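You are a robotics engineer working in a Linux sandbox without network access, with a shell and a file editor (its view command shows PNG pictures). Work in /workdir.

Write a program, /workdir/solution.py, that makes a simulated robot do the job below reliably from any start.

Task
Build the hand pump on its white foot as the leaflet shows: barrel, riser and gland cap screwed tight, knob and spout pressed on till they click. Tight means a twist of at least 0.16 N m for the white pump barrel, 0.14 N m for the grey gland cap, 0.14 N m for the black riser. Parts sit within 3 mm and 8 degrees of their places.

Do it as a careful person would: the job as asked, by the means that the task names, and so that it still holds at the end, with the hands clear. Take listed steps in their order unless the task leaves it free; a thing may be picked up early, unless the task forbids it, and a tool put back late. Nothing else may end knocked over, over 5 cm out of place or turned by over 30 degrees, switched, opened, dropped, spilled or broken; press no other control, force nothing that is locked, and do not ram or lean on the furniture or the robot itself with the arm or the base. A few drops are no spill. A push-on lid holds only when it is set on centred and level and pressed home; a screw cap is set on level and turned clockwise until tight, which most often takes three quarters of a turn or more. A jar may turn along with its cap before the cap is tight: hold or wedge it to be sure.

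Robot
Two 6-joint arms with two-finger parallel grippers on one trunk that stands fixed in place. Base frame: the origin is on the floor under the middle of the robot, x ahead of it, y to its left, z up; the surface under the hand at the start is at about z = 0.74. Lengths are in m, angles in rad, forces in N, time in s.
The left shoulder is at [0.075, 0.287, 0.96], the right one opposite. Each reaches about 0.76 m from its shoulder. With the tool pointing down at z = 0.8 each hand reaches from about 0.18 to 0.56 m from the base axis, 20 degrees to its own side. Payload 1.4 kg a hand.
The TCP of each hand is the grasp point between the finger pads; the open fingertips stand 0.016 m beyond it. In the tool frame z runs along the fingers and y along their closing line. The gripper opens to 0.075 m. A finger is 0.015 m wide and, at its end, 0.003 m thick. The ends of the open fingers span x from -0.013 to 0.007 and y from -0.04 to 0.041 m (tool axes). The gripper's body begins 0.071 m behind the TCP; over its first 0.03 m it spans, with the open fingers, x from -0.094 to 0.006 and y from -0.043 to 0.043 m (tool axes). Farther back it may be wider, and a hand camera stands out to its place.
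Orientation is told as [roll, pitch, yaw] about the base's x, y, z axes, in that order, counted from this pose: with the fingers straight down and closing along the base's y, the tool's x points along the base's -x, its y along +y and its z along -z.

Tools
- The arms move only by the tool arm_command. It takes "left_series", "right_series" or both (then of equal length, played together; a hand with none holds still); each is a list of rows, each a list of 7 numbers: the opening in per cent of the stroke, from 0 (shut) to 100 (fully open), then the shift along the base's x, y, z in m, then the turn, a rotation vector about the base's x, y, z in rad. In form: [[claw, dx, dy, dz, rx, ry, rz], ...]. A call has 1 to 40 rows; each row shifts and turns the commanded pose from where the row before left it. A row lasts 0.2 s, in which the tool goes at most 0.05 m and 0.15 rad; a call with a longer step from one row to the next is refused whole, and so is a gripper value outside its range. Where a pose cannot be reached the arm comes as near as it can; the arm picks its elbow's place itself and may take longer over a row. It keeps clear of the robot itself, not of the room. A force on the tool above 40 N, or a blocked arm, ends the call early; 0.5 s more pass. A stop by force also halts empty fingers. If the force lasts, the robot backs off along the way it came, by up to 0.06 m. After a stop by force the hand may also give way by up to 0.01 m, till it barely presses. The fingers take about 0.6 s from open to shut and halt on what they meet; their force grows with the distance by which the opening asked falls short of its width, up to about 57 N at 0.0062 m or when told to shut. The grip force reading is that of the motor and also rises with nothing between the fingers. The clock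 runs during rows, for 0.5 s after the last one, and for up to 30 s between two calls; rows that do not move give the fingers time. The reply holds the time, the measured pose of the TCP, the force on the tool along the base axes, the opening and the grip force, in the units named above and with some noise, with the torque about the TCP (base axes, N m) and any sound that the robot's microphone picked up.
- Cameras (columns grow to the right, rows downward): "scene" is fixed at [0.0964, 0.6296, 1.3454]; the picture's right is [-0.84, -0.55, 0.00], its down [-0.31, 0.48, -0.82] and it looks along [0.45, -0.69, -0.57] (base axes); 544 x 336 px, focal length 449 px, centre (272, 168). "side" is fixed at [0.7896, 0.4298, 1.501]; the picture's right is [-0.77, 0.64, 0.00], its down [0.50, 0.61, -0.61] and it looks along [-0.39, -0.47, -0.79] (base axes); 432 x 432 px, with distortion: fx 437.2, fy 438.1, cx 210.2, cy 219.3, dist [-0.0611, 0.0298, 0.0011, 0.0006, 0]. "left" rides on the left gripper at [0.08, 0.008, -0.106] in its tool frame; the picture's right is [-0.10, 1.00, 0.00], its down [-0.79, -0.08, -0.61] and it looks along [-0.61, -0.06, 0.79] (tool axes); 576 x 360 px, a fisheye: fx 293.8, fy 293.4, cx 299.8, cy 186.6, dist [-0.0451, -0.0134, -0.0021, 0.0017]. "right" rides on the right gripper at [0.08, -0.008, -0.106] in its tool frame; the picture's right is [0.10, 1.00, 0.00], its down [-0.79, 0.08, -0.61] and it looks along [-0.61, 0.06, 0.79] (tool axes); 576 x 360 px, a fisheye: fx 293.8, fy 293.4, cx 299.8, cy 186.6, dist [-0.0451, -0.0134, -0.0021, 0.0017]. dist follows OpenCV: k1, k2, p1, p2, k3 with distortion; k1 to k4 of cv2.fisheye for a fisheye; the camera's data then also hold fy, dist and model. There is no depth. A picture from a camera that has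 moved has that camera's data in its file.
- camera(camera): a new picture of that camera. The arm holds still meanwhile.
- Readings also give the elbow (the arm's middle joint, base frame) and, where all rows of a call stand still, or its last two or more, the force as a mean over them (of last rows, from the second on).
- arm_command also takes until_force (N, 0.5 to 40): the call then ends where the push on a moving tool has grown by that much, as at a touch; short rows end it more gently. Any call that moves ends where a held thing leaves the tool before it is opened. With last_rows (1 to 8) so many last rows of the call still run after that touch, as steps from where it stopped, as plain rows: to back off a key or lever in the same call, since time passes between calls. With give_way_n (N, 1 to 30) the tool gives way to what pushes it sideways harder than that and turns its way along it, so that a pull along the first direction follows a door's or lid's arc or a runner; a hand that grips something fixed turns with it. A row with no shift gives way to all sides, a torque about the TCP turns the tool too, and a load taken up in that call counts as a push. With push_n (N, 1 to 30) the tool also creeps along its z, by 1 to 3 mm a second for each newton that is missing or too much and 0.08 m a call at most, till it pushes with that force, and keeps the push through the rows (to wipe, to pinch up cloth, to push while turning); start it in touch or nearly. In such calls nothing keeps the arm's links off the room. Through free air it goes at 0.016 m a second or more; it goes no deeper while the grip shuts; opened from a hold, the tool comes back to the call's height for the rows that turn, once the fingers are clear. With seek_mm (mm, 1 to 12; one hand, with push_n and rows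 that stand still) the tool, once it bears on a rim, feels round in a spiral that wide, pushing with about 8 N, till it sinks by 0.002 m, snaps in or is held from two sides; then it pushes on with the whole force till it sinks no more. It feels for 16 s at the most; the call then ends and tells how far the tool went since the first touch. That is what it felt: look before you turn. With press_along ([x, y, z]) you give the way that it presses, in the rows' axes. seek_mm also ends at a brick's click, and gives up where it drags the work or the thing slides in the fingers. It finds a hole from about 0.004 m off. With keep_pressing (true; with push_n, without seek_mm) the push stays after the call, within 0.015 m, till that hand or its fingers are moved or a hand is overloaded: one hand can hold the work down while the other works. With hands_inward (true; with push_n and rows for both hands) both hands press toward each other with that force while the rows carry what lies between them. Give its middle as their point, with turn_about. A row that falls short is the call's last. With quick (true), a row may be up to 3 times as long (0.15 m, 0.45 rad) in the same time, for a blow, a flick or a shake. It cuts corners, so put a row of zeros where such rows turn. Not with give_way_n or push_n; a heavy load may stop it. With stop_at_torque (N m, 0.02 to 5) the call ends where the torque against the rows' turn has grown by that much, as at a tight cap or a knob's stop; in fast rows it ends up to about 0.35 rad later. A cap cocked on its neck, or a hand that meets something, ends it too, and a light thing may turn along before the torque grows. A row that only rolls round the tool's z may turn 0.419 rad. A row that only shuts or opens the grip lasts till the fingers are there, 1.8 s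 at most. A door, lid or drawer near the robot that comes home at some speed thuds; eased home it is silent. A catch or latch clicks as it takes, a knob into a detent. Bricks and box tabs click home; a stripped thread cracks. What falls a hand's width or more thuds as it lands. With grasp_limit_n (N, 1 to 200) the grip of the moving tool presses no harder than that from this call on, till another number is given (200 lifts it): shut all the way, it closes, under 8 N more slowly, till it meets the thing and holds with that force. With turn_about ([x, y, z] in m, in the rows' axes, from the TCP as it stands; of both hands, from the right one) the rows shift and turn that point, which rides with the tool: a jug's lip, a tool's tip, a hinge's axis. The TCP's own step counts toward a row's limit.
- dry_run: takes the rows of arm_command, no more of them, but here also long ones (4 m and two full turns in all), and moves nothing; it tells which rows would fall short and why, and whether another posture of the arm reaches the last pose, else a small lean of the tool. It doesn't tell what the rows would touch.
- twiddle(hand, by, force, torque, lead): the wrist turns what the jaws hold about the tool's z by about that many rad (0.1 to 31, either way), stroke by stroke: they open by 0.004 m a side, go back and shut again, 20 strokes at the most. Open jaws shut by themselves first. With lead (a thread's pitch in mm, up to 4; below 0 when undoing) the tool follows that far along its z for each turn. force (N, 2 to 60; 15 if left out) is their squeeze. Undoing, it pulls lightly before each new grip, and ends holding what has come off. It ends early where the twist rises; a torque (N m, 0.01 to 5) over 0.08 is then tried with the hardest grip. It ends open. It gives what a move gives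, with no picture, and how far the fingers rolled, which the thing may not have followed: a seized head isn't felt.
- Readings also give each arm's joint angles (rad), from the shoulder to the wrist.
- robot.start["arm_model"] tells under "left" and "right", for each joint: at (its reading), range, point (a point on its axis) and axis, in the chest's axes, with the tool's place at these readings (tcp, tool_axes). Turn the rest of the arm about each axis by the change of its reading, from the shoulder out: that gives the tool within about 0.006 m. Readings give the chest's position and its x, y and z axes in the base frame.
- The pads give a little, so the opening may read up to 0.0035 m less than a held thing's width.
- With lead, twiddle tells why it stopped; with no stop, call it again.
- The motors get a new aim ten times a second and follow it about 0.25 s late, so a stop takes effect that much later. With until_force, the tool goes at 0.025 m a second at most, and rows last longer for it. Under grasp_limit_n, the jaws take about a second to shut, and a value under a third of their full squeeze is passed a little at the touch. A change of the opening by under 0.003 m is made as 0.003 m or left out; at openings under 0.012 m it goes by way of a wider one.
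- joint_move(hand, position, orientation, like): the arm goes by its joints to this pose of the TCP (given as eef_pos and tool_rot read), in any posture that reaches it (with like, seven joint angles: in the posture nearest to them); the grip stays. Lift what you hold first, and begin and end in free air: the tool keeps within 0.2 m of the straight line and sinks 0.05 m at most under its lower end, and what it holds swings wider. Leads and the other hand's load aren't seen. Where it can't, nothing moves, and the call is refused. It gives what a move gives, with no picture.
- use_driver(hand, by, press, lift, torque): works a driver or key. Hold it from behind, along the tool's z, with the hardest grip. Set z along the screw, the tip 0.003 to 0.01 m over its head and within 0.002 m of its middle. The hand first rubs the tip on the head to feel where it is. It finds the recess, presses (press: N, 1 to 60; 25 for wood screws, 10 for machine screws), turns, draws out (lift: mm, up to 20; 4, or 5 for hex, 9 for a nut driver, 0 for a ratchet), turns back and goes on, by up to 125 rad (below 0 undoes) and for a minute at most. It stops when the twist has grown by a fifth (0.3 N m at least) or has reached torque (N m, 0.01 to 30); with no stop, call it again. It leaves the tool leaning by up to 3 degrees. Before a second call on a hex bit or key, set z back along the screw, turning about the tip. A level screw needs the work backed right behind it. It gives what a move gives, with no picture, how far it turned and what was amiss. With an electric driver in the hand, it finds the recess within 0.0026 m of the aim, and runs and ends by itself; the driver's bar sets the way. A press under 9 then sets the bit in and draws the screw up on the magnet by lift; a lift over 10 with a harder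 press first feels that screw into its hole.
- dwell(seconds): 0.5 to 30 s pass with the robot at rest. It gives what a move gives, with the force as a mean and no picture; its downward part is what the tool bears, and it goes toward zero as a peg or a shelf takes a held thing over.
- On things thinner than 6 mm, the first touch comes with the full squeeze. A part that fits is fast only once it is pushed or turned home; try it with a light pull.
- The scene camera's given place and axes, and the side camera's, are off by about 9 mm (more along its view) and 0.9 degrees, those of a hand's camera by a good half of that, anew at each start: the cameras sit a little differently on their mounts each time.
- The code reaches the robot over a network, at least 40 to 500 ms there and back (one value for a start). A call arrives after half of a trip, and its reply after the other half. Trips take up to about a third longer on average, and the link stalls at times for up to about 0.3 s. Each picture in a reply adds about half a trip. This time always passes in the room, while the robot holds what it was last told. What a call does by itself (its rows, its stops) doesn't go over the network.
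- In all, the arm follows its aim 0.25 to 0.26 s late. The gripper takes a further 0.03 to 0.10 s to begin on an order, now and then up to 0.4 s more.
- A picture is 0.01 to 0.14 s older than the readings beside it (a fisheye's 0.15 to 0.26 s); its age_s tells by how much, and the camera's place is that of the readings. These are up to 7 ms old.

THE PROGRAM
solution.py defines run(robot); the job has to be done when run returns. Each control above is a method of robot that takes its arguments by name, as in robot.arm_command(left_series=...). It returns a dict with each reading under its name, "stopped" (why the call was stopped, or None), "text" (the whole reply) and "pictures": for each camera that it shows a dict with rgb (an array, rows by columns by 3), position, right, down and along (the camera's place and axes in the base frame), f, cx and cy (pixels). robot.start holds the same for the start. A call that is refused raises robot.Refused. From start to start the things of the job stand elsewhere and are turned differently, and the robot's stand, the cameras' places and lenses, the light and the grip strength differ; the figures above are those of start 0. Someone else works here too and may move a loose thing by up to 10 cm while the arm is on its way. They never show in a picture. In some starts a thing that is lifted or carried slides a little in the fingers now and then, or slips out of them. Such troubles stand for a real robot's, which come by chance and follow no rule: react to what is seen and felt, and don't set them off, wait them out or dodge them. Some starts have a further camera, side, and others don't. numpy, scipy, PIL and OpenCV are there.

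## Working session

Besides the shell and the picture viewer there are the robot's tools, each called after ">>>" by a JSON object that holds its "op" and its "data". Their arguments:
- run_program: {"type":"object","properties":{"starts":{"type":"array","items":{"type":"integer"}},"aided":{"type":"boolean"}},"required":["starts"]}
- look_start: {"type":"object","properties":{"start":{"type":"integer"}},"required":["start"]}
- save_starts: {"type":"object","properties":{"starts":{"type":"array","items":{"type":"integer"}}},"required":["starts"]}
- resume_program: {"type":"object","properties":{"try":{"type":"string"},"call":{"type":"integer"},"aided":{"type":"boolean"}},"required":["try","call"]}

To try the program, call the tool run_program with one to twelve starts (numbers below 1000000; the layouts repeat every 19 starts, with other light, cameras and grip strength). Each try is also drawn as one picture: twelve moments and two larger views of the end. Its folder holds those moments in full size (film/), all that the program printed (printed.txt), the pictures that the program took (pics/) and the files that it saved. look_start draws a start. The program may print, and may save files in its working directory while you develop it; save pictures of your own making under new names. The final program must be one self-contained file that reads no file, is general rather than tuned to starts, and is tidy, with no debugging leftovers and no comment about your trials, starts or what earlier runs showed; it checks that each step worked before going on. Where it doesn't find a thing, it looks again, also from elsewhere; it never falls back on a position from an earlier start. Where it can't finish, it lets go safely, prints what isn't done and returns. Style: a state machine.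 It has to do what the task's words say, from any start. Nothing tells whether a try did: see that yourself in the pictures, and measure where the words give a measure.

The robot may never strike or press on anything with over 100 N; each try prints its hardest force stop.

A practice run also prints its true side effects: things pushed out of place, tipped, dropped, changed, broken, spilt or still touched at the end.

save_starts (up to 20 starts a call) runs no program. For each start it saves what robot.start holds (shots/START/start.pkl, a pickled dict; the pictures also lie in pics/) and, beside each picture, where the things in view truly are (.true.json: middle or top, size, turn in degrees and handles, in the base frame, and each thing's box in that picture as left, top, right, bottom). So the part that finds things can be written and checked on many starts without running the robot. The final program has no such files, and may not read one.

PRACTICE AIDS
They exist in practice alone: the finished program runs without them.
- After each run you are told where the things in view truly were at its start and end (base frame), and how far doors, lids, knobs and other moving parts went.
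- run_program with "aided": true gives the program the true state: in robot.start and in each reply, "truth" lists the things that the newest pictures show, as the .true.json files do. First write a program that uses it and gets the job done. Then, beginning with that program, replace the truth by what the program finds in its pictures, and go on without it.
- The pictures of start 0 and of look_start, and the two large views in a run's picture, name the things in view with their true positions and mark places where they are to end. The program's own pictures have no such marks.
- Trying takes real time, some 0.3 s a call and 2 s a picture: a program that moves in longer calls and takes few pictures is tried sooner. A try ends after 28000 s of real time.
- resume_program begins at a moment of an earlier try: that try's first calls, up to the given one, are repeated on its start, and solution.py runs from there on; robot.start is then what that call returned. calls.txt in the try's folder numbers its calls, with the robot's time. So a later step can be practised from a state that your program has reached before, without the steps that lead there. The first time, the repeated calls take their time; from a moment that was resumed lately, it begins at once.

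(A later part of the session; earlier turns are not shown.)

```bash
cd /workdir && cat src/70_bench.py
```

```text
# ---------------------------------------------------------------------------- the work place

@dataclass
class Hold:
    """A part in a hand, with its pose in the tool's frame."""
    part: Part
    arm: Arm
    pose: np.ndarray
    width: float

    def body(self):
        return Body(self.part.shape, self.arm.tool @ self.pose)


class Bench:
    """What is known of the work place, and the ways to look at it and to move through it."""
    SURE, LIKELY = 0.5, 0.36  # merits of a sighting
    LOOKOUTS = ([(0.42, 0.28, 0, 15), (0.42, 0.08, -15, 20), (0.44, 0.14, -45, 25)],  # x, y to its side, heading, tilt
                [(0.44, 0.3, 20, 25), (0.33, 0.12, -15, 10), (0.4, 0.0, -35, 25)])
    SWEEP = [(x, y, 0) for x in (-0.11, 0.12) for y in (0, 0.16, -0.16, 0.32, -0.32)]

    def __init__(self, robot):
        self.arms = {hand: Arm(robot, hand) for hand in HANDS}
        self.palettes = {hand: Palette() for hand in HANDS}
        self.random = np.random.default_rng(1)
        self.foot = self.ground = self.hold = None
        self.loose, self.built, self.traces, self.handled = {}, {}, {}, set()
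        self.surveyed, self.charted, self.coming = [], [], []

    def bodies(self, without=None):
        """The foot and the parts on it and on the table."""
        poses = {**{part: sighting.pose for part, sighting in self.loose.items()}, **self.built}
        parts = [Body(part.shape, pose) for part, pose in poses.items() if part is not without]
        return [Body(FOOT, self.foot), *parts, *self.coming]

    def seat(self, part, turn=0.0):
        return self.foot @ frame(rot_z(np.pi + turn), part.seat)

    def foresee(self, parts):
        """The same work place, but as if these parts also stood on their seats."""
        later = copy(self)
        later.coming = [Body(part.shape, self.seat(part)) for part in parts if part not in self.built]
        return later

    def lose(self, part):
        """A part isn't where it was."""
        pose = self.built.pop(part) if part in self.built else self.loose.pop(part).pose
        self.traces[part] = apply(pose, part.shape.middle)

    # ---- room to move

    def distance(self, points, bodies):
        """How far points are from the bodies and all else but the table, up to 40 mm."""
        if self.ground.field is None:
            nearest = np.minimum(points[..., 2] - TABLE_Z - 0.09, 0.4 * (0.17 - apply(inverse(self.foot), points)[..., 0]))
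        else:
            nearest = self.ground.distance(points) - 2 * MM
        nearest = np.minimum(nearest, 40 * MM + LINK_GIRTH)
        for body in bodies:
            near = norm(points - apply(body.pose, body.shape.middle)) < body.shape.bound + 50 * MM
            nearest[near] = np.minimum(nearest[near], body.distance(points[near]))
        return nearest

    def room(self, arm, tools, q, widths, bodies):
        """For poses of an arm: how far it stays from everything but the table, and from the table."""
        points, links = gripper_points(tools, widths), arm.links(q)
        room = np.min([(self.distance(points, bodies) - SKIN_GIRTH).min(axis=-1), trunk_room(arm.hand, q),
                       self.distance(links, bodies).min(axis=-1) - 0.6 * LINK_GIRTH], axis=0)
        return room, (points[..., 2] - TABLE_Z - SKIN_GIRTH / 2).min(axis=-1)

    def apart(self, arm, tools, q):
        """For poses of an arm: how far it stays from the other one."""
        other = self.arms[OTHER[arm.hand]]
        palm = np.array([(0, 0, -0.02), (-0.05, 0, -0.07), (0, 0, -0.08), (0.08, 0, -0.115)])
        mine = np.concatenate([apply(tools, palm), arm.links(q)], axis=-2)
        others = np.vstack([apply(other.tool, palm), other.links(other.q)])
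        return norm(mine[..., None, :] - others).min(axis=(-1, -2)) - 0.125

    def path_room(self, arm, q):
        """How far the arm and what it holds stay from all things, along joint angles q."""
        tools, bodies = arm.model.tool(q), self.bodies()
        rooms = [*self.room(arm, tools, q, max(arm.width, arm.opening), bodies), self.apart(arm, tools, q) + 20 * MM]
        if self.hold and self.hold.arm is arm:
            load = apply(tools @ self.hold.pose, self.hold.part.skin[::7])
            rooms += [self.distance(load, bodies).min(axis=-1), load[..., 2].min(axis=-1) - TABLE_Z]
        elif self.hold:
            rooms.append(self.hold.body().distance(gripper_points(tools, arm.width)).min(axis=-1) - 15 * MM)
        return np.min(rooms, axis=0)

    def travel(self, arm, goal):
        """Takes an arm to these joint angles, by the least detour that leaves it room."""
        options = []
        ways = [np.array([arm.q, first, last, goal]) for first, last in product(arm.detours(arm.q), arm.detours(goal))]
        for corners in sorted(ways, key=lambda way: abs(way[[1, 2]] - way[[0, 3]]).max(axis=1).sum()):
            path = np.vstack([np.linspace(a, b, int(abs(b - a).max() / 0.025) + 2) for a, b in zip(corners, corners[1:])])
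            room = np.minimum(self.path_room(arm, path), 30 * MM)
            wanted = np.min([room[end] - 4 * MM + 0.12 * abs(path - path[end]).max(axis=1) for end in (0, -1)], axis=0)
            if (room > np.minimum(wanted - 14 * MM, 8 * MM)).all():
                options.append(((np.minimum(wanted, 28 * MM) - room).max(), len(options), corners))
                if options[-1][0] <= 0.1 * MM * len(options):
                    break
        if not options:
            raise Trouble("no free way for the arm")
        corners = min(options)[2]
        rows = [q for a, b in zip(corners, corners[1:]) for q in np.linspace(a, b, int(np.ceil(abs(b - a).max() / 0.13)) + 1)[1:]]
        if not arm.run(rows or [goal]):
            raise Trouble("the arm was stopped on its way")

    def park(self, arm):
        goal = arm.parking()
        if abs(goal - arm.q).max() > 0.15:
            if self.ground:
                self.travel(arm, goal)
            else:
                arm.run([goal])

    def turn_to(self, hand):
        """Gives the table over to one arm."""
        self.park(self.arms[OTHER[hand]])
        return self.arms[hand]

    # ---- looking

    def look(self, arm):
        """Takes a picture, and learns from it what there is to learn about the arm and the table."""
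        view = arm.view()
        view.blockers = self.arms[OTHER[arm.hand]].bodies()[-len(GRIPPER_BODY):]
        if self.hold:
            view.blockers.append(self.hold.body())
        if self.foot is None:
            pose = search_foot(view)
            if pose is None:
                return view
            self.foot = frame(rot_z(np.arctan2(pose[1, 0], pose[0, 0])), (*pose[:2, 3], TABLE_Z))
            self.ground = Ground(self.foot)
        view.sighted = sight_foot(arm, view, self.foot, self.bodies()[1:])
        if view.sighted and not self.built:
            self.palettes[arm.hand].learn(view, self.foot, self.bodies()[1:])
        if self.ground.field is not None:
            self.take_in(arm, view)
        return view

    def take_in(self, arm, view):
        self.palettes[arm.hand].sort(view)
        if np.trace(view.doubt[:3, :3]) < (5 * MM) ** 2:
            self.ground.carve(view)

    def viewpoints(self, arm, target, distances, count=2500):
        """Safe poses of an arm, as joint angles and eyes, from which its camera sees the target."""
        draw = lambda low, high: self.random.uniform(low, high, count)
        heading = np.arctan2(*(target - arm_base(arm.hand))[1::-1]) + draw(-1, 1)
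        turns = tilted_tool(np.zeros(3), heading, draw(-10, 60) * DEG)[:, :3, :3] @ rot_z(draw(-1.2, 1.2))
        lean = draw(14, 32) * DEG
        sights = unit(np.stack([-np.sin(lean), draw(-0.2, 0.2), np.cos(lean)], axis=1)) * draw(*distances)[:, None]
        tools = frame(turns, target - (turns @ (arm.model.mount[:3, 3] + sights)[..., None])[..., 0])
        q, margin = arm.model.joints(tools)
        tools, q = tools[margin > 0.08][:400], q[margin > 0.08][:400]
        safe = self.path_room(arm, q) > 30 * MM if len(q) else []
        return q[safe], (tools @ arm.model.mount)[safe, :3, 3]

    def look_at(self, target, distances=(0.17, 0.28), steepness=0.85, unlike=()):
        """A list with a picture of a place from as near as may be, from about this steeply above
        it and across the given views; it is empty where no camera gets there. A hand that holds
        a part stays where it is."""
        holder, options = self.hold and self.hold.arm, []
        for arm in self.arms.values():
            for q, eye in zip(*self.viewpoints(arm, target, distances)) if arm is not holder else ():
                way = unit(eye - target)
                novelty = min([norm(np.cross(way, unit(view.eye - target))) for view in unlike] + [1])
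                options.append((2 * abs(way[2] - steepness) + 5 * norm(eye - target) - 1.5 * novelty
                                + 0.15 * abs(q - arm.q).max(), arm, q, eye))
        around = target + circle(5) * 12 * MM + UP * 10 * MM
        bodies = [body for body in self.bodies() if body.distance(target) > 5 * MM] + (holder.bodies() if holder else [])
        options = [(cost + 2 * np.max([body.hides(around, eye, MM) for body in bodies] + [[0] * 5], axis=0).mean(), arm, q)
                   for cost, arm, q, eye in sorted(options, key=lambda option: option[0])[:25]]
        for _, arm, q in sorted(options, key=lambda option: option[0])[:4]:
            with suppress(Trouble):
                self.travel(arm if holder else self.turn_to(arm.hand), q)
                return [self.look(arm)]
        return []

    def survey(self):
        """Finds the foot, calibrates both arms on it, and maps the table with the parts on it."""
        for arm in self.arms.values():
            self.park(arm)
        taken = []
        for lookouts, arm in product(self.LOOKOUTS, self.arms.values()):
            if not arm.model.sights:
                taken += self.survey_with(arm, lookouts)
        if not all(arm.model.sights for arm in self.arms.values()):
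            raise Trouble("the white foot wasn't found")
        for arm, view, q, trailing in taken:
            if not view.sighted:
                view.pose, view.doubt = arm.model.expect(q, trailing)
            self.take_in(arm, view)
            self.surveyed.append(view)
        for part in (STRAINER, INLET_VALVE, OUTLET_VALVE, KNOB, BARREL, PLUNGER, CAP, RISER, SPOUT):
            for sighting in search_part(part, self.surveyed, self.ground, self.bodies())[:1]:
                self.loose[part] = sighting
                if sighting.merit < self.SURE:
                    self.lose(part)
        self.charted = self.bodies()
        self.ground.update(self.surveyed, self.charted)
        for view in self.surveyed:
            view.slope_x = view.slope_y = view.strokes = None

    def survey_with(self, arm, lookouts):
        """Has one arm look for the foot from high up, then at the foot from where that teaches most,
        then at its half of the table. Returns the views with the arm's state at each."""
        side, taken = SIDE[arm.hand], []

        def look_from(q=None):
            with suppress(Trouble):
                if q is not None:
                    self.travel(arm, q)
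                taken.append((arm, self.look(arm), arm.q, arm.trailing))

        self.turn_to(arm.hand)
        for x, y, heading, tilt in lookouts:
            arm.run([arm.model.joints(tilted_tool((x, y * side, 0.935), heading * side * DEG, tilt * DEG))[0]])
            if not taken:
                arm.find_mount()
            look_from()
        if not arm.model.sights:
            arm.run([arm.parking()])
            return []
        q, _ = self.viewpoints(arm, apply(self.foot, FOOT.middle), (0.2, 0.34))
        slopes = arm.model.camera(q, 0 * q)[1] if len(q) else None
        for _ in range(min(6, len(q))):
            doubts = slopes @ arm.model.doubt @ slopes.transpose(0, 2, 1) + 3 * ArmModel.SCATTER
            best = np.linalg.slogdet(doubts)[1].argmax()
            slopes[best] = 0
            look_from(q[best])
        for x, y in ((0.14, 0.04), (0.12, 0.25), (-0.08, 0.25), (-0.13, 0.06)):
            target = apply(self.foot, np.array([x, y * side, 0]))
            q, eyes = self.viewpoints(arm, target, (0.24, 0.34))
            if len(q):
                look_from(q[unit(eyes - target)[:, 2].argmax()])
        return taken

    def search_near(self, part, views, spot):
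        """Sightings of a loose part near a spot. One that was in hand may have fallen onto the foot."""
        bodies = self.bodies()
        found = search_part(part, views, self.ground, bodies, spot)
        if part in self.handled and bodies[0].distance(spot) < 70 * MM and not (found and found[0].merit > 0.6):
            for level in FOOT.levels:
                found += search_part(part, views, self.ground, bodies, spot, level)
            for guess in best_first(found)[:3]:
                if len(views) > 1 and 0.1 < guess.merit < 0.6:
                    for sighting in search_leaning(part, views[-3:], guess.pose, bodies, part.shape.middle, -8 * MM, 12 * MM):
                        sighting.merit -= 0.06
                        found.append(sighting)
        return best_first(found)

    def hunt(self, part):
        """Looks for a loose part: first where it was last, then all over the table, and at each
        likely place from close by. Returns whether it was found."""
        spots, views, found = apply(self.foot, np.array(self.SWEEP)), [], []
        if part in self.traces:
            trace = np.array([*self.traces[part][:2], TABLE_Z])
            spots = [trace, trace, *sorted(spots, key=lambda spot: norm(spot - trace))]
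        for spot in spots:
            views += self.look_at(spot, (0.22, 0.32), unlike=views[-1:])
            for guess in self.search_near(part, views, spot)[:2]:
                middle = apply(guess.pose, part.shape.middle)
                if guess.merit > 0.22 and all(norm(middle - place) > 30 * MM for _, place in found):
                    close = self.look_at(middle, steepness=0.95)
                    close += self.look_at(middle, steepness=0.7, unlike=close)
                    found.append(((self.search_near(part, close, middle) + [Sighting(None, None)])[0], middle))
            if any(sighting.merit > self.SURE for sighting, _ in found):
                break
        best = max([sighting for sighting, _ in found] + [Sighting(None, None)], key=lambda sighting: sighting.merit)
        if best.merit > self.LIKELY:
            self.loose[part] = best
            self.charted.append(Body(part.shape, best.pose))
            self.ground.update(self.surveyed, self.charted)
        return part in self.loose

    def review(self, view, without=None):
        """Follows loose parts that are no longer where they were."""
        for part, sighting in list(self.loose.items()):
            bodies, points = self.bodies(without=part), apply(sighting.pose, part.skin[::9])
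            if part is without or norm(points.mean(axis=0) - view.eye) > 0.33 or view.shows(points, bodies).mean() < 0.7:
                continue
            merit = measure(part, [view], sighting.pose, resting(1.5 * MM, 2 * DEG), bodies).merit
            if merit < 0.3:
                found = search_part(part, [view], self.ground, bodies, points.mean(axis=0))
                if found and found[0].merit > max(0.45, merit + 0.25):
                    self.loose[part] = found[0]
                elif colour_share(part, view, sighting.pose, bodies) < 0.25:
                    self.lose(part)

    def sight_hold(self, views):
        """Measures how the part sits in the fingers, from the picture of the hand that holds it and
        any of the other hand. Returns the support for that."""
        hold = self.hold
        to_tool = hold.arm.model.mount @ inverse(views[0].pose)
        bodies = [Body(body.shape, to_tool @ body.pose) for body in self.bodies()]
        views = [copy(view) for view in views]
        for view in views:
            view.pose, view.blockers = to_tool @ view.pose, [] if view is views[0] else gripper_bodies(frame(), hold.arm.width)
        axis, closing = hold.pose[:3, 2], np.array([0.0, 1.0, 0.0])
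        axes = np.stack([np.cross(closing, axis), closing, axis], axis=1)
        pivot = hold.pose[:3, 3] + axis * ((UP * 6 * MM - hold.pose[:3, 3]) @ axis)
        prior = spread([1.2 * MM, 0.5 * MM, 1.2 * MM], [0.8 * DEG, 2 * DEG, 3 * DEG], axes) / len(views) ** 2
        fit = fit_pose(hold.part.shape, views, hold.pose, prior, (5, 3, 2, 2), bodies, pivot=pivot)
        shifts = np.mgrid[-6:7:1.5, 0:1, -15:16:1.5].reshape(3, -1).T * MM @ axes.T
        others = np.vstack([shifted(turned_about(hold.pose, pivot, rot_y(turn)), shifts) for turn in np.arange(-24, 25, 3) * DEG])
        starts = [others[outline_scores(hold.part.shape, views, hold.pose, others, bodies).argmax()]]
        if len(views) > 1 and hold.part.round:
            starts += [turned_about(hold.pose, pivot, rot(axes[:, 0] * turn * DEG)) for turn in (-24, -12, 12, 24)]
        rivals = [fit_pose(hold.part.shape, views, start, prior, (5, 3, 2, 2), bodies, pivot=pivot) for start in starts]
        margins = [0.08 if len(views) == 1 else 0.0] + 4 * [0.07]
        fit = max([(fit, 0.0)] + [(rival, margin) for rival, margin in zip(rivals, margins) if rival.count > 0.6 * fit.count],
                  key=lambda option: option[0].support - option[1])[0]
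        if fit.support > 0.35:
            hold.pose = fit.pose
        return fit.support

    def lowest_hold(self, seat, opening):
        """The height above its seat to which the hand can take the part and still open."""
        hold = self.hold
        heights = hold.part.perch + np.arange(0.5, 7.6) * MM
        tools = shifted(seat, heights[:, None] * UP) @ inverse(hold.pose)
        q = hold.arm.model.joints(tools)[0]
        room = np.min([self.room(hold.arm, tools, q, width, self.bodies())[0] for width in (hold.width, opening)], axis=0)
        return heights[np.argmax(room >= min(MM, room.max()))]

    def sight_opening(self, view, host):
        """How far to the side of its place the top of a built part shows in this view."""
        if host is None:
            return np.zeros(3)
        pose, top = self.built[host], UP * host.skin[:, 2].max()
        play = spread(0.3 * MM, (2 if host is PLUNGER else 0.2) * DEG)
        prior = np.linalg.inv(np.linalg.inv(play) + view.doubt_at(pose[:3, 3]))
        fit = fit_pose(host.shape, [view], pose, prior, (6, 4, 3, 2, 2), self.bodies(without=host), pivot=pose[:3, 3])
        seen = fit.pose if fit.support > 0.4 else pose
        return (apply(seen, top) - apply(self.foot, host.seat)) * [1, 1, 0]

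    def sight_built(self, part, views):
        """Measures a part on its seat, or caught above it, be it level or leaning."""
        pose, bodies = frame(self.built[part][:3, :3], apply(self.foot, part.seat)), self.bodies(without=part)
        if not part.round:
            fine = frame(rot_z(np.arange(-14, 15, 2) * DEG))
            sectors = pose @ frame(rot_z(np.arange(12) * 30 * DEG))
            scores = np.array([outline_scores(part.shape, views, sector, sector @ fine, bodies) for sector in sectors])
            scores[0] *= 1.1
            sector, step = np.unravel_index(scores.argmax(), scores.shape)
            pose = sectors[sector] @ fine[step]
        prior = spread([0.7 * MM, 0.7 * MM, 2 * MM], [1.5 * DEG, 1.5 * DEG, 8 * DEG])
        found = [measure(part, views, shifted(pose, UP * height), prior, bodies, (5, 3, 2, 2))
                 for height in np.arange(-4 * MM, part.entry + 2 * MM, 4 * MM)]

        def worth(sighting):
            return sighting.merit * min(1, sighting.count / max(found[1].count, 1)) ** 0.5

        level = max(found, key=worth)
        if level.merit > self.SURE:
            return level
        leaning = max(search_leaning(part, views, pose, bodies, 10 * MM * UP, 0, part.entry + 4 * MM), key=worth)
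        return leaning if worth(leaning) > worth(level) + 0.1 else level
```

```bash
cd /workdir && cat src/75_planning.py
```

```text
# ---------------------------------------------------------------------------- planning grasps

SPINS = np.arange(24) * 15 * DEG
FINGER_GAP = 5.5 * MM
STANDOFF = 60 * MM


def strain(value, bad, good, slack=0.0):
    """A cost that grows from 0 to 1 as a value sinks from good to bad, grows on through the slack,
    and is endless beyond."""
    return np.where(value > bad - slack, (np.maximum(good - value, 0) / (good - bad)) ** 2, np.inf)


def ways_out(tools):
    """The two directions in which a hand may leave a grasp: backward, or mainly upward."""
    return np.stack([-tools[..., :3, 2], unit(UP - 0.3 * tools[..., :3, 2])])


class Grasps:
    """The ways to hold a part across its axis, as poses of the tool in the part's frame.

    A row holds one kind of grasp at each spin about that axis, if the part is round; spins of
    one kind are the same to the part, so it may be taken at one and left at another. The first
    row is kept for the grasp that a hand has at present. The spout may also be held flat by its
    bend, which leaves no doubt about where it points."""
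    PAD_POINTS = np.array([(0, 0), (0, 6), (0, 10), (0, 12.5), (3, 12), (-3, 12)]) * MM

    def __init__(self, part):
        self.part, kinds = part, []
        for low, high, radius in part.bands:
            band = line(UP * low, UP * high, 40)
            heights = np.linspace(low + 3 * MM, high - 2 * MM, int((high - low) / (13 * MM)) + 2)
            bulky = radius > 16 * MM and high - low > 20 * MM
            for height, tilt, (x, z) in product(heights, np.arange(-180, 180, 10) * DEG, self.PAD_POINTS):
                tool = tilted_tool(UP * height, 0, tilt) @ frame(place=(-x, 0, -z))
                across, _, along = apply(inverse(tool), band).T
                contact = (high - low) * np.mean((abs(across) < 6 * MM) & (abs(along - 2 * MM) < 13 * MM))
                if contact > 4.5 * MM and not (bulky and z > 11 * MM):
                    cost = (1.5 * ramp(contact, 13 * MM, 4.5 * MM) ** 2 + (0.6 + 4 * bulky) * ramp(z, 6 * MM, 13 * MM)
                            + 5 * abs(height - part.shape.middle[2]))
                    kinds += [(frame(rot_z(spin)) @ tool, 2 * radius, cost) for spin in (SPINS[:1] if part.round else SPINS)]
        if not part.round:
            kinds += [(tilted_tool(place, heading, tilt), 2 * part.shape.tube, -1.0) for place, heading, tilt
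                      in product(part.shape.path[[5, 9]], (0, np.pi), np.arange(-50, 71, 10) * DEG)]
        tools, widths, costs = (np.array(x) for x in zip(*kinds))
        openings = np.minimum(widths + 2 * FINGER_GAP, Arm.STROKE)
        fits = np.concatenate([self.gap(tools[i:i + 1000], widths[i:i + 1000], slack=2.5 * MM) > -1.2 * MM
                               for i in range(0, len(tools), 1000)])
        rows = np.append(0, np.flatnonzero(fits))
        self.spins = frame(rot_z(SPINS if part.round else SPINS[:1]))
        self.tools, self.widths, self.openings = self.spins @ tools[rows, None], widths[rows], openings[rows]
        self.costs = np.append(np.inf, costs[fits])
        self.above, self.daring = {}, 0.0  # by how much the gripper may cut into its safety margin

    def adopt(self, hold):
        self.tools[0], self.widths[0] = self.spins @ inverse(hold.pose), hold.width + MM
        self.openings[0] = min(self.widths[0] + 2 * FINGER_GAP, Arm.STROKE)
        self.above = {}

    def shun(self, kind):
        """Makes a kind of grasp that went wrong dearer, and those like it."""
        steps = difference(self.tools[:, 0], self.tools[kind, 0])
        self.costs += 0.6 * ((norm(steps[:, :3]) < 8 * MM) & (norm(steps[:, 3:]) < 12 * DEG))

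    def gap(self, tools, widths, slack=0.0):
        """How far the gripper stays from the part itself."""
        girth = np.where(SKIN_OPENS.any(axis=1), SKIN_GIRTH / 2 - slack * (SKIN_GIRTH > 0), SKIN_GIRTH)
        return (self.part.shape.distance(gripper_points(tools, widths)) - girth).min(axis=-1)

    def above_table(self, pose):
        """Which grasps stay above the table with the part at this pose."""
        key = tuple(np.round(pose[2], 4))
        if key not in self.above:
            ups = np.einsum("i,ksij->ksj", pose[2], self.tools)
            heights = (ups[..., :3] @ (SKIN + SKIN_OPENS * self.openings[:, None, None]).transpose(0, 2, 1)
                       - SKIN_GIRTH / 2).min(axis=-1)
            self.above[key] = heights + ups[..., 3] > TABLE_Z + np.where(np.isinf(self.costs), -4 * MM, -1.5 * MM)[:, None]
        return self.above[key]


@dataclass
class Reach:
    """How a hand gets round a part: the tool's pose, the way out, the opening, the part's width."""
    arm: Arm
    tool: np.ndarray
    way: np.ndarray
    opening: float
    width: float

    def outside(self, share=1.0):
        return shifted(self.tool, share * STANDOFF * self.way)


class Stand:
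    """A pose at which a part is taken or left, with the cost of each kind of grasp there.
    The costs go by the arms' reach alone until the stand is checked for room. A part that is
    left at a lean settles into another stand, its rest."""

    def __init__(self, bench, grasps, pose, cost=0.0, seat=False, rest=None):
        self.bench, self.grasps, self.pose, self.cost, self.seat = bench, grasps, pose, cost, seat
        self.rest, self.checked = rest or self, False
        self.costs = np.array([self.spin_costs(hand)[0].min(axis=1) for hand in HANDS])

    def check(self):
        self.checked = True
        self.costs = np.array([self.spin_costs(hand)[0].min(axis=1) for hand in HANDS])

    def spin_costs(self, hand, kinds=None):
        """The cost of each grasp, and the better way out of it."""
        grasps, part, arm = self.grasps, self.grasps.part, self.bench.arms[hand]
        costs, ways = np.full(grasps.tools.shape[:2], np.inf), np.zeros(grasps.tools.shape[:2], int)
        allowed = grasps.above_table(self.pose).copy()
        if kinds is not None:
            allowed[~np.isin(np.arange(len(allowed)), kinds)] = False
        if not allowed.any():
            return costs, ways
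        tools = self.pose @ grasps.tools[allowed]
        q, margin = arm.model.joints(tools)
        if self.seat:
            margin = np.minimum(margin, arm.model.joints(shifted(tools, UP * (part.entry + 20 * MM)))[1])
        aside = abs(q[:, 4] - np.pi / 2)
        costs[allowed] = 5 * strain(margin, 0.06, 0.28) + 0.12 * (aside ** 2 + q[:, 5] ** 2) + ramp(aside, 0.9, 1.4) ** 2
        if self.checked and np.isfinite(costs).any():
            kept = np.isfinite(costs)
            extra, ways[kept] = self.room_costs(arm, np.nonzero(kept)[0], self.pose @ grasps.tools[kept])
            costs[kept] += extra
        return costs, ways

    def room_costs(self, arm, kinds, tools):
        bench, grasps, part = self.bench, self.grasps, self.grasps.part
        bodies, openings = bench.bodies(without=part), grasps.openings[kinds]
        q = arm.model.joints(tools)[0]
        room, above = bench.room(arm, tools, q, openings, bodies)
        if self.seat:
            room = np.minimum(room, bench.room(arm, tools, q, grasps.widths[kinds], bodies)[0])
        lenient = np.where(kinds == 0, 2 * MM, 0)
        costs = (3 * strain(room + lenient, 0.5 * MM, 7 * MM, grasps.daring)
                 + ramp(above, 5 * MM, 0.5 * MM) ** 2 + 4 * ramp(above, 0.8 * MM, -1.5 * MM))
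        options = np.full((2, len(tools)), np.inf)
        for option, way in zip(options, ways_out(tools)):
            live = np.isfinite(costs)
            option[live] = 0
            for share, least in ((1, 9 * MM), (0.6, 3 * MM), (0.25, 0.5 * MM)):
                if live.any():
                    backed = shifted(tools[live], way[live] * share * STANDOFF)
                    q, margin = arm.model.joints(backed)
                    room = bench.room(arm, backed, q, openings[live], bodies)[0] + lenient[live]
                    gap = grasps.gap(inverse(self.pose) @ backed, openings[live]) + lenient[live]
                    cramp = np.maximum(strain(room, least, least + 5 * MM, grasps.daring), strain(gap, MM, 6 * MM))
                    option[live] = np.maximum(option[live], cramp + strain(margin, 0.05, 0.12))
                    live = np.isfinite(option)
        return costs + options.min(axis=0), (options + [[0], [0.05]]).argmin(axis=0)

    def grasp(self, hand, kind):
        """The reach for the best spin of this kind of grasp; None if there is none."""
        self.checked = True
        costs, ways = self.spin_costs(hand, [kind])
        spin = costs[kind].argmin()
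        return self.reach(hand, kind, spin, ways[kind, spin]) if np.isfinite(costs[kind, spin]) else None

    def reach(self, hand, kind, spin, way, turns=(0,)):
        """The fingers open as wide as is of use, and as the room allows through these turns."""
        bench, grasps, arm = self.bench, self.grasps, self.bench.arms[hand]
        tool = self.pose @ grasps.tools[kind, spin]
        way = ways_out(tool)[way]
        tools = np.array([shifted(tool, share * STANDOFF * way) for share in (0.25, 0.5, 1)]
                         + [turned_about(tool, self.pose[:3, 3], rot_z(turn)) for turn in turns])
        openings = np.minimum(grasps.openings[kind] + np.arange(0, 13, 3) * MM, Arm.STROKE)
        q, bodies = arm.model.joints(tools)[0], bench.bodies(without=grasps.part)
        rooms = np.array([np.min(bench.room(arm, tools, q, opening, bodies), axis=1) for opening in openings])
        roomy = (rooms >= np.minimum(rooms[0] - 0.3 * MM, (openings[:, None] - grasps.widths[kind]) / 2)).all(axis=1)
        return Reach(arm, tool, way, openings[roomy].max(), grasps.widths[kind])


@dataclass
class Leg:
    """One carry: the hand, its kind of grasp, and where it leaves the part."""
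    hand: str
    kind: int
    goal: Stand


def seat_stands(bench, grasps):
    """Loose parts may be let go a little above their seat; the spout may go in turned aside."""
    part = grasps.part
    raised = UP * {"loose": min(0.45 * part.entry, 7 * MM), "screw": part.perch - MM, "click": 0}[part.joint]
    stands = []
    for turn in (0,) if part.round else np.arange(-120, 121, 15) * DEG:
        pose = shifted(bench.seat(part, turn), raised)
        if part.round or bench.distance(apply(pose, part.shape.path), bench.bodies(without=part)).min() > 14 * MM:
            stands.append(Stand(bench, grasps, pose, 0.5 * abs(turn) + 0.5 * (turn != 0), seat=True))
    return stands


def relay_stands(bench, grasps):
    """Poses on free patches of the table where a part may wait for a new grasp."""
    part, ground, bodies = grasps.part, bench.ground, bench.bodies(without=grasps.part)
    inside = ndimage.distance_transform_edt(ground.inside)[::4, ::4] * ground.CELL
    cells = ground.cells[::4, ::4]
    room = np.minimum(inside + 10 * MM, 0.075)
    for body in bodies:
        room = np.minimum(room, norm(cells[..., None, :2] - apply(body.pose, np.vstack(body.shape.lumps))[:, :2]).min(axis=-1))
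    room[bodies[0].distance(cells) < 0] = 0
    reach = np.sort([norm(cells - arm_base(hand) * [1, 1, 0] - UP * TABLE_Z) for hand in HANDS], axis=0)
    worth = np.where((room > part.shape.radius + 12 * MM) & (reach[0] < 0.6), room - 0.15 * reach[0] - 0.05 * reach[1], -1)
    stands = []
    for _ in range(12):
        spot = np.unravel_index(worth.argmax(), worth.shape)
        if worth[spot] == -1:
            break
        worth[norm(cells - cells[spot]) < 65 * MM] = -1
        for rest in part.rests:
            skin = apply(rest, part.skin)
            footing = np.ptp(skin[skin[:, 2] < skin[:, 2].min() + 0.8 * MM, :2], axis=0).max()
            on_end = part.round and abs(rest[2, 2]) > 0.99
            for yaw in (0,) if on_end else SPINS[::2]:
                pose = frame(rot_z(yaw), cells[spot] * [1, 1, 0]) @ rest
                points = apply(pose, part.skin[::5])
                room_left = bench.distance(points, bodies).min()
                if room_left > 10 * MM and ground.inside[ground.index(points)].all():
                    cost = 3 * ramp(footing, 12 * MM, 4 * MM) + 0.5 * (not on_end) + ramp(room_left, 30 * MM, 10 * MM)
                    stands.append(Stand(bench, grasps, pose, cost))
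    return stands


def leaning_stands(relays):
    """Leaving a round part on its side at a slight lean spares the hand some of its turn."""
    stands = []
    for relay in relays:
        part, pose = relay.grasps.part, relay.pose
        if part.round and abs(pose[2, 2]) < 0.3:
            pose = turned_about(pose, apply(pose, part.shape.middle), pose[:3, :3] @ rot_y(10 * DEG) @ pose[:3, :3].T)
            pose = shifted(pose, (TABLE_Z - apply(pose, part.skin)[:, 2].min()) * UP)
            stands.append(Stand(relay.bench, relay.grasps, pose, relay.cost + 2, rest=relay))
    return stands


def cheapest_route(taken, relays, seats, kind_costs, direct):
    """The legs by way of up to three relays to a seat, and their cost, given the cost for each hand
    to take the part by each kind of grasp, and whether it may go to the seat directly."""
    stands = relays + seats
    costs, extras = np.array([stand.costs for stand in stands]), np.array([stand.cost for stand in stands])
    origins, rounds, best = None, [], (np.inf, 0, 0)
    for count in range(4 if relays else 1):
        totals = (costs + taken).reshape(len(stands), -1)
        values = totals.min(axis=1) + extras
        rounds.append((totals.argmin(axis=1), origins))
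        last = len(relays) + values[len(relays):].argmin()
        if count or direct:
            best = min(best, (values[last], count, last))
        if relays:
            onward = np.array([relay.rest.costs for relay in relays]) + values[:len(relays), None, None]
            taken, origins = onward.min(axis=0) + kind_costs + 2.5, onward.argmin(axis=0).ravel()
    value, count, index = best
    legs = []
    for choices, origins in rounds[count::-1] if np.isfinite(value) else []:
        side, kind = divmod(choices[index], len(kind_costs))
        legs.insert(0, Leg(HANDS[side], kind, stands[index]))
        index = None if origins is None else origins[choices[index]]
    return legs, value


def plan_route(bench, grasps, taken):
    """The legs that take a part to its seat; it waits on the table only where that pays, or
    where other parts are to come first."""
    seats, relays = seat_stands(bench, grasps), []
    widenings = [(3.5, lambda: relay_stands(bench, grasps)), (20, lambda: leaning_stands(relays))]
    while seats:
        legs, value = cheapest_route(taken, relays, seats, grasps.costs, not bench.coming)
        unchecked = {stand for leg in legs for stand in (leg.goal, leg.goal.rest) if not stand.checked}
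        for stand in unchecked:
            stand.check()
        if not unchecked:
            if not widenings or value < widenings[0][0]:
                return legs, value
            relays += widenings.pop(0)[1]()
    return [], np.inf


def shut_in(stand, later):
    """Whether a part would later be much harder to take from its stand than it is now."""
    then = Stand(later, stand.grasps, stand.pose)
    then.check()
    return (then.costs + stand.grasps.costs).min() > (stand.costs + stand.grasps.costs).min() + 1.5


def plan_stroke(bench, grasps, pose, angle):
    """The best reach to turn a seated part through as much of an angle as may be, and the turns
    that it allows."""
    turns = np.linspace(0, angle, int(abs(angle) / SPINS[1] - 1e-6) + 2)
    stands = [Stand(bench, grasps, pose @ frame(rot_z(turn))) for turn in (turns[:1] if grasps.part.round else turns)]
    leans, options = angle_between(grasps.tools[:, 0, :3, 2], -UP), []
    for stand in stands:
        stand.checked = True
    for hand in HANDS:
        worst, ways = first, _ = stands[0].spin_costs(hand)
        for count in range(1, len(turns)):
            worst = np.maximum(worst, np.roll(first, count, axis=1) if grasps.part.round
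                               else stands[count].spin_costs(hand, np.flatnonzero(np.isfinite(worst)))[0])
            totals = worst + (grasps.costs + 0.5 * leans)[:, None] + 8 / count
            kind, spin = np.unravel_index(totals.argmin(), totals.shape)
            options.append((totals[kind, spin], count, hand, kind, spin, ways[kind, spin]))
    cost, count, *choice = min(options)
    if np.isinf(cost):
        raise Trouble("no hand can turn it")
    return stands[0].reach(*choice, turns[:count + 1]), turns[:count + 1]
```

```bash
cd /workdir && cat src/80_job.py
```

```text
# ---------------------------------------------------------------------------- the job

# Offsets at which to try a hole, along and across the camera's line of sight.
PECKS = MM * np.array([(0, 0), (0, 0), (2, 0), (-2, 0), (4, 0), (-4, 0), (1, 1.5), (-1, -1.5), (1, -1.5), (-1, 1.5),
                       (3, 1.3), (-3, -1.3), (3, -1.3), (-3, 1.3), (6, 0), (-6, 0)])


class Job:
    """The state machine. Each state is a method that returns the next one; a step that fails
    raises Trouble, which leads to the state recover."""
    PATIENCE = 12
    CARRY_FORCE, PRESS_GRIP, HOME_FORCE, PART_WEIGHT = 38, 200, 33, 0.25
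    TIGHT, SLIP_TWIST, PITCH = 0.26, 0.55, 2.5 * MM

    def __init__(self, robot):
        self.robot, self.bench = robot, Bench(robot)
        self.todo, self.after_barrel = list(PARTS), list(PARTS[PARTS.index(BARREL) + 1:])
        self.part = self.outlook = self.grasps = self.start = self.legs = self.arm = None
        self.taken = self.reach = None  # the reach that took the part; the one that the fingers are in
        self.progress = None  # on its seat the part is "set on", "turned", "fast" or "spinning"
        self.troubles, self.plans = [], 0

    def run(self):
        state = self.survey
        while state:
            try:
                state = state()
            except (Trouble, self.robot.Refused) as trouble:
                self.troubles.append(str(trouble))
                state = self.recover if len(self.troubles) < self.PATIENCE + 5 else None
        if self.todo:
            print(f"Not done: {', '.join(part.name for part in self.todo)}. Last trouble: {self.troubles[-1]}.")

    # ---- finding and taking a part

    def survey(self):
        self.bench.survey()
        return self.next_part

    def next_part(self):
        """Turns to the next part. Before the barrel stands, all later ones have a turn, for those
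        that it would shut in have to be moved."""
        if not self.todo:
            return self.finish
        self.part = self.after_barrel.pop() if self.todo[0] is BARREL and self.after_barrel else self.todo[0]
        self.outlook = self.bench.foresee(PARTS[:PARTS.index(self.part)])
        self.grasps, self.progress, self.troubles, self.plans, self.legs = Grasps(self.part), None, [], 0, []
        return self.locate

    def locate(self):
        if self.part not in self.bench.loose:
            self.progress = None
            if not self.bench.hunt(self.part):
                raise Trouble("it wasn't found")
        return self.plan

    def plan(self):
        bench = self.bench
        self.start = Stand(bench, self.grasps, bench.loose[self.part].pose)
        self.start.check()
        if self.outlook.coming and not shut_in(self.start, self.outlook):
            return self.next_part
        if not self.route(self.start.costs + self.grasps.costs):
            bench.lose(self.part)
            self.grasps.daring = min(self.grasps.daring + 2 * MM, 6 * MM)
            raise Trouble("no grasp takes it to its place")
        return self.approach

    def approach(self):
        """Goes near the part and makes sure of how it lies, before the fingers go round it."""
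        bench, part, leg = self.bench, self.part, self.legs[0]
        view = self.draw_near(self.start.grasp(leg.hand, leg.kind))
        bench.review(view, without=part)
        old, bodies = bench.loose[part].pose, bench.bodies(without=part)
        same = measure(part, [view], old, resting(2 * MM, 2 * DEG), bodies, (7, 5, 3, 2, 2))
        moved = align(part, [view], old, bodies)
        new = moved if moved.merit > same.merit + 0.1 else same
        if new.merit < (0.2 if self.troubles else 0.33):
            bench.lose(part)
            raise Trouble("it is no longer there")
        bench.loose[part], self.start.pose = new, new.pose
        return self.pick if self.start.grasp(leg.hand, leg.kind) else self.plan

    def pick(self):
        bench, part, leg = self.bench, self.part, self.legs[0]
        reach = self.reach = self.start.grasp(leg.hand, leg.kind)
        arm, grasp = reach.arm, inverse(self.start.pose) @ reach.tool
        self.go_in(reach, 0.5)
        view = bench.look(arm)
        fit = fit_pose(part.shape, [view], self.start.pose, spread([2 * MM, 2 * MM, MM], [0.7 * DEG, 0.7 * DEG, 2 * DEG]),
                       (7, 5, 3, 2, 2), bench.bodies(without=part))
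        if fit.support * min(1, 0.3 + colour_share(part, view, fit.pose, [])) < 0.25:
            raise Trouble("it moved away")
        pose = arm.correction(view) @ fit.pose
        if arm.straight(pose @ grasp) > 2.5 * MM and arm.straight(pose @ grasp) > 5 * MM:
            raise Trouble("the fingers didn't get round it")
        self.close_on(reach, self.PRESS_GRIP if self.progress else self.CARRY_FORCE)
        held = inverse(arm.tool) @ pose
        pivot = held[:3, 3] + held[:3, 2] * (-held[:3, 3] @ held[:3, 2])
        held = shifted(turned_about(held, pivot, rot_between(held[:3, 2], held[:3, 2] * [1, 0, 1])), pivot * [0, -1, 0])
        del bench.loose[part]
        bench.handled.add(part)
        arm.lag.load(self.PART_WEIGHT)
        if self.progress:
            self.draw_off(arm, pose)
        bench.hold, self.taken, self.reach, self.progress = Hold(part, arm, held, arm.width), reach, None, None
        arm.straight(shifted(arm.tool, 45 * MM * unit(UP + 0.3 * reach.way)), step=7 * MM)
        self.check_hold()
        return self.carry

    def carry(self):
        """Plans anew for the grasp that the hand has in fact."""
        hold = self.bench.hold
        self.grasps.adopt(hold)
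        taken = np.full((2, len(self.grasps.costs)), np.inf)
        taken[HANDS.index(hold.arm.hand), 0] = 0
        if not self.route(taken):
            self.note("it can't be put anywhere as it is held")
            return self.put_back
        return self.set_in if self.legs[0].goal.seat else self.set_down

    # ---- putting it in

    def set_down(self):
        """Leaves the part on the table, to be taken anew."""
        bench, hold, stand = self.bench, self.bench.hold, self.legs[0].goal
        arm, reach = hold.arm, stand.grasp(hold.arm.hand, 0)
        pose = reach.tool @ hold.pose
        view = self.hover(shifted(pose, 30 * MM * UP))
        if view is None:
            return self.carry
        tool = arm.correction(view) @ pose @ inverse(hold.pose)
        if arm.straight(shifted(tool, 6 * MM * UP), step=3 * MM) > 7 * MM:
            bench.ground.inside[norm(bench.ground.cells - pose[:3, 3]) < hold.part.shape.height] = False
            raise Trouble("something is in the way on the table")
        arm.straight(shifted(tool, -3 * MM * UP), step=2 * MM, free=False)
        arm.straight(arm.tool, free=False)
        bench.loose[hold.part] = Sighting(stand.rest.pose @ inverse(stand.pose) @ pose, resting(2 * MM, 3 * DEG))
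        self.let_go(reach)
        return self.next_part if self.outlook.coming else self.plan

    def put_back(self):
        """Lowers the part where it was taken, however it sits in the fingers now."""
        bench, hold, reach = self.bench, self.bench.hold, self.taken
        lowest = apply(reach.tool @ hold.pose, hold.part.skin)[:, 2].min()
        tool = shifted(reach.tool, max(0, TABLE_Z - lowest) * UP)
        bench.travel(hold.arm, hold.arm.model.joints(shifted(tool, 40 * MM * UP))[0])
        hold.arm.straight(tool, free=False)
        bench.traces[hold.part] = tool[:3, 3]
        self.let_go(reach)
        return self.recover

    def set_in(self):
        """Lines the part up over its seat and lowers it. Where it bears on a rim, it is lifted and
        tried again a little to the side."""
        bench, hold, part = self.bench, self.bench.hold, self.part
        arm, reach = hold.arm, self.legs[0].goal.grasp(hold.arm.hand, 0)
        seat = frame((reach.tool @ hold.pose)[:3, :3], apply(bench.foot, part.seat))
        wary = bool(self.troubles) or not part.round
        view = self.hover(shifted(seat, (part.entry + 18 * MM) * UP), from_aside=wary)
        if view is None:
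            return self.carry
        lowest, correction, arm.clicked = bench.lowest_hold(seat, reach.opening), arm.correction(view), False
        tool = correction @ seat @ inverse(hold.pose)
        sight = unit((seat[:3, 3] - view.eye) * [1, 1, 0])

        def offset():
            return (arm.tool @ hold.pose - tool @ hold.pose)[:3, 3]

        for rim, host in zip(part.rims, HOSTS[part]):
            aside = bench.sight_opening(view, host)
            for peck in PECKS[:None if wary else 8] @ [sight, np.cross(UP, sight)]:
                above = arm.settle(shifted(tool, aside + peck + (rim + 5 * MM) * UP), -UP, hold.pose[:3, 3])
                arm.straight(shifted(above, -11 * MM * UP), start=above, free=False)
                if offset()[2] > rim - 3 * MM:
                    arm.push([shifted(above, (offset()[2] - rim - 5 * MM) * UP)] * 3, seat[:3, 3], 4)
                self.feel_hold()
                if offset()[2] < rim - 3 * MM:
                    break
            else:
                raise Trouble("it doesn't go in")
        arm.straight(shifted(tool, offset() * [1, 1, 0] + lowest * UP), free=False)
        if part.joint != "loose" or offset()[2] > lowest + 2.8 * MM:
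            arm.push([arm.tool] * 3, seat[:3, 3], 4)
            if offset()[2] > lowest + 2.8 * MM:
                raise Trouble("it doesn't go all the way in")
        bench.built[part], self.reach = shifted(seat, offset()[2] * UP), reach
        self.progress = "fast" if arm.clicked and part.joint == "click" else "set on"
        if part.joint == "click" and part.round:
            return self.press
        self.let_go(reach)
        return self.verify

    def press(self):
        """Presses the part on, harder and harder till it clicks."""
        seat = self.bench.seat(self.part)
        reach = self.reach or self.reach_seated(seat, -DEG, self.part.perch)[0]
        arm, reach.arm.clicked = reach.arm, False
        self.close_on(reach, self.PRESS_GRIP)
        tool = arm.tool
        for force in range(10, 46, 5):
            arm.push([tool] * 2, seat[:3, 3], force)
            if arm.clicked or self.progress == "fast" or arm.reply[f"{arm.hand}_force"][2] > self.HOME_FORCE:
                self.progress = "fast"
                break
        self.bench.built[self.part] = seat
        self.let_go(reach)
        return self.verify

    def screw(self):
        """Turns the part in strokes till the twist has grown by enough over that of a free stroke."""
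        bench, part = self.bench, self.part
        seat = bench.seat(part)
        height = np.clip(bench.built[part][2, 3] - seat[2, 3], 0, part.perch)
        reach, turns = self.reach_seated(seat, -105 * DEG, height)
        arm, centre = reach.arm, seat[:3, 3]
        free = [list(self.stroke(reach, turns, centre, 0))]
        tight, self.progress = False, "turned"
        while not tight and len(free) * -turns[-1] < 2 * np.pi * (part.perch / self.PITCH + 2):
            arm.glide([turned_about(reach.tool, centre, rot_z(turn)) for turn in np.linspace(turns[-1], 0, 3 * len(turns))])
            self.close_on(reach, self.SLIP_TWIST / (0.62 * reach.width))
            twists = []
            for twist, usual in zip(self.stroke(reach, turns, centre, 4), np.median(free, axis=0)):
                twists.append(twist)
                tight = twist - usual > self.TIGHT
                if tight:
                    break
            free.append(twists)
            arm.straight(arm.tool, free=False)
            arm.open(reach.opening)
            sunk = min(height, self.PITCH * -turns[-1] / (2 * np.pi))
            height, reach.tool = height - sunk, shifted(reach.tool, -sunk * UP)
        arm.glide([turned_about(reach.tool, centre, rot_z(turn)) for turn in np.linspace(turns[len(twists)], 0, 3 * len(turns))])
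        bench.built[part], self.progress = seat, "fast" if tight else "spinning"
        self.let_go(reach)
        return self.verify

    def swivel(self):
        """Turns the spout toward its heading, which can only be done before it has clicked."""
        bench, pose = self.bench, self.bench.built[self.part]
        reach, turns = self.reach_seated(pose, difference(bench.seat(self.part), pose)[5])
        self.close_on(reach, self.CARRY_FORCE)
        self.progress = "turned"
        for _ in self.stroke(reach, turns, pose[:3, 3], 0):
            pass
        turn = difference(reach.arm.tool, reach.tool)[5]
        bench.built[self.part], reach.way = pose @ frame(rot_z(turn)), rot_z(turn) @ reach.way
        self.let_go(reach)
        return self.verify

    def verify(self):
        """Looks how the part sits, from more sides where in doubt, and goes on by what it lacks.
        One that leans, or has dropped past its thread, is taken off and set in anew."""
        bench, part, fast = self.bench, self.part, self.progress == "fast"
        seat, views = bench.seat(part), [bench.look(self.arm)]
        lowest = part.perch * (self.progress == "set on") - 4.5 * MM
        for steepness in (0.6, 0.8, 0.4, None):
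            sighting = bench.sight_built(part, views)
            height, turn = difference(sighting.pose, seat)[[2, 5]]
            seen = sighting.merit > 0.33
            level = seen and angle_between(sighting.pose[:3, 2], UP) < 5 * DEG and lowest < height < part.perch + 2.5 * MM
            home = level and height < 2.5 * MM
            if not steepness or (home if fast else level) and len(views) > 1:
                break
            views += bench.look_at(apply(seat, UP * part.shape.height), steepness=steepness, unlike=views)
        bench.built[part] = sighting.pose
        aside = not part.round and abs(turn) > (6.5 if fast else 4) * DEG
        if home and not aside and (fast or part.joint == "loose"):
            bench.built[part] = seat
            self.todo.pop(0)
            return self.next_part
        if not level or self.progress != "set on":
            self.note("it isn't home")
        if part.joint == "screw" and (fast or level and self.progress != "spinning"):
            return self.screw
        if part.joint == "click" and level and not (aside and fast):
            return self.swivel if aside else self.press
        bench.lose(part)
        if seen:
            bench.loose[part] = sighting
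        return self.locate

    # ---- trouble and the end

    def note(self, trouble):
        self.troubles.append(trouble)
        if len(self.troubles) > self.PATIENCE:
            raise Trouble(trouble)

    def recover(self):
        """Gets the hand clear, and goes back to the first step that is in doubt. When patience is
        at an end, the part is laid down and the work ends."""
        bench, arm, reach = self.bench, self.arm, self.reach
        patient = self.part and len(self.troubles) <= self.PATIENCE
        if self.legs:
            self.grasps.shun(self.legs[0].kind)
        if reach:
            self.let_go(reach)
        elif bench.hold:
            arm.follow([arm.q], free=False, hold=4)
            if arm.width > 0.5 * bench.hold.width:
                arm.straight(shifted(arm.tool, 25 * MM * UP), step=6 * MM)
                self.check_hold()
                return self.carry if patient and len(self.troubles) % 3 else self.put_back
            bench.traces[self.part], bench.hold = arm.tool[:3, 3], None
            arm.lag.load(0)
            arm.open(self.taken.opening)
            seat = bench.seat(self.part)
            if norm((arm.tool - seat)[:2, 3]) < 40 * MM and not self.outlook.coming:
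                bench.built[self.part], self.progress = seat, "set on"
        if self.part and self.outlook.coming and len(self.troubles) > 2:
            return self.next_part
        if not patient:
            return self.finish
        return self.verify if self.part in bench.built else self.locate

    def finish(self):
        for arm in self.bench.arms.values():
            self.bench.park(arm)

    # ---- moves that the states share

    def route(self, taken):
        """Plans the legs, given what each grasp costs to begin with. Returns whether there are any."""
        self.plans += 1
        if self.plans > 4 * self.PATIENCE:
            raise Trouble("it doesn't get any nearer to its place")
        self.legs = plan_route(self.outlook, self.grasps, taken)[0]
        return bool(self.legs)

    def draw_near(self, reach):
        """Takes the hand to the outer end of a reach. Returns the picture from there."""
        bench, outside = self.bench, reach.outside()
        arm = self.arm = bench.turn_to(reach.arm.hand)
        q = arm.model.joints(outside)[0]
        wide = bench.room(arm, outside[None], q[None], Arm.STROKE, bench.bodies())[0] > 8 * MM
        arm.opening = Arm.STROKE if wide else reach.opening
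        bench.travel(arm, q)
        return bench.look(arm)

    def go_in(self, reach, share):
        """Lines the open fingers up outside, and takes them in till this share of the way is left."""
        arm = reach.arm
        arm.open(reach.opening)
        if norm(np.cross(arm.tool[:3, 3] - reach.tool[:3, 3], reach.way)) > 2 * MM:
            arm.settle(reach.outside(), -reach.way, tolerance=2 * MM)
        if arm.straight(reach.outside(share), step=5 * MM) > 4.5 * MM and arm.straight(reach.outside(share)) > 7 * MM:
            raise Trouble("the fingers met something")

    def close_on(self, reach, force):
        reach.arm.grip(force)
        if not -5 * MM < reach.arm.width - reach.width < 8 * MM:
            raise Trouble("the fingers missed it")

    def draw_off(self, arm, pose):
        """Draws the part straight up off its seat. If it holds, it is still built in."""
        clear = shifted(arm.tool, self.part.entry * UP)
        for force in (0, 15, 30):
            arm.push([arm.tool] * 3, pose[:3, 3], -force)
            if arm.straight(clear, free=False) < 6 * MM:
                return
        self.bench.built[self.part], self.progress = pose, "turned"
        raise Trouble("it doesn't come off")

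    def let_go(self, reach):
        arm = reach.arm
        arm.straight(arm.tool, free=False)
        arm.open(reach.opening)
        arm.lag.load(0)
        self.bench.hold, self.reach = None, reach
        arm.straight(shifted(arm.tool, STANDOFF * reach.way), step=6 * MM)
        self.reach = None

    def feel_hold(self):
        hold = self.bench.hold
        if hold.arm.width < 0.5 * hold.width:
            raise Trouble("it slipped out")

    def check_hold(self, from_aside=False):
        """Looks whether the part is still in the fingers, and how it sits there. The hand's own
        camera tells little about depth; the other hand can make up for that."""
        bench, arm = self.bench, self.bench.hold.arm
        self.feel_hold()
        views = [bench.look(arm)]
        if from_aside:
            views += bench.look_at(bench.hold.body().pose[:3, 3], (0.17, 0.32), 0.45, views)
            bench.turn_to(arm.hand)
        bench.sight_hold(views)
        return views[0]

    def hover(self, pose, from_aside=False):
        """Carries the part to this pose. Returns the picture from there, or None if the part sits
        so differently in the fingers that the plan has to be made anew."""
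        hold = self.bench.hold
        before = hold.pose
        self.bench.travel(hold.arm, hold.arm.model.joints(pose @ inverse(before))[0])
        view = self.check_hold(from_aside)
        slide = difference(hold.pose, before)
        return view if norm(slide[:3]) < 3.5 * MM and norm(slide[3:]) < 4 * DEG else None

    def reach_seated(self, pose, angle, height=0.0):
        """Puts open fingers round the part on its seat, so that they can turn it through the angle
        or some of it. Returns that reach and the turns that it allows."""
        reach, turns = plan_stroke(self.bench, self.grasps, pose, angle)
        reach.tool = shifted(reach.tool, height * UP)
        view = self.draw_near(reach)
        self.reach = reach
        reach.tool = reach.arm.correction(view) @ reach.tool
        self.go_in(reach, 0)
        return reach, turns

    def stroke(self, reach, turns, centre, force):
        """Turns the hand about the vertical through the centre, and yields the twist after each step."""
        for start, end in zip(turns, turns[1:]):
            tools = [turned_about(reach.tool, centre, rot_z(turn)) for turn in np.linspace(start, end, 5)[1:]]
            if not reach.arm.push(tools, centre, force):
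                raise Trouble("the hand was stopped in a stroke")
            yield reach.arm.twist_about(centre)


def run(robot):
    Job(robot).run()
```

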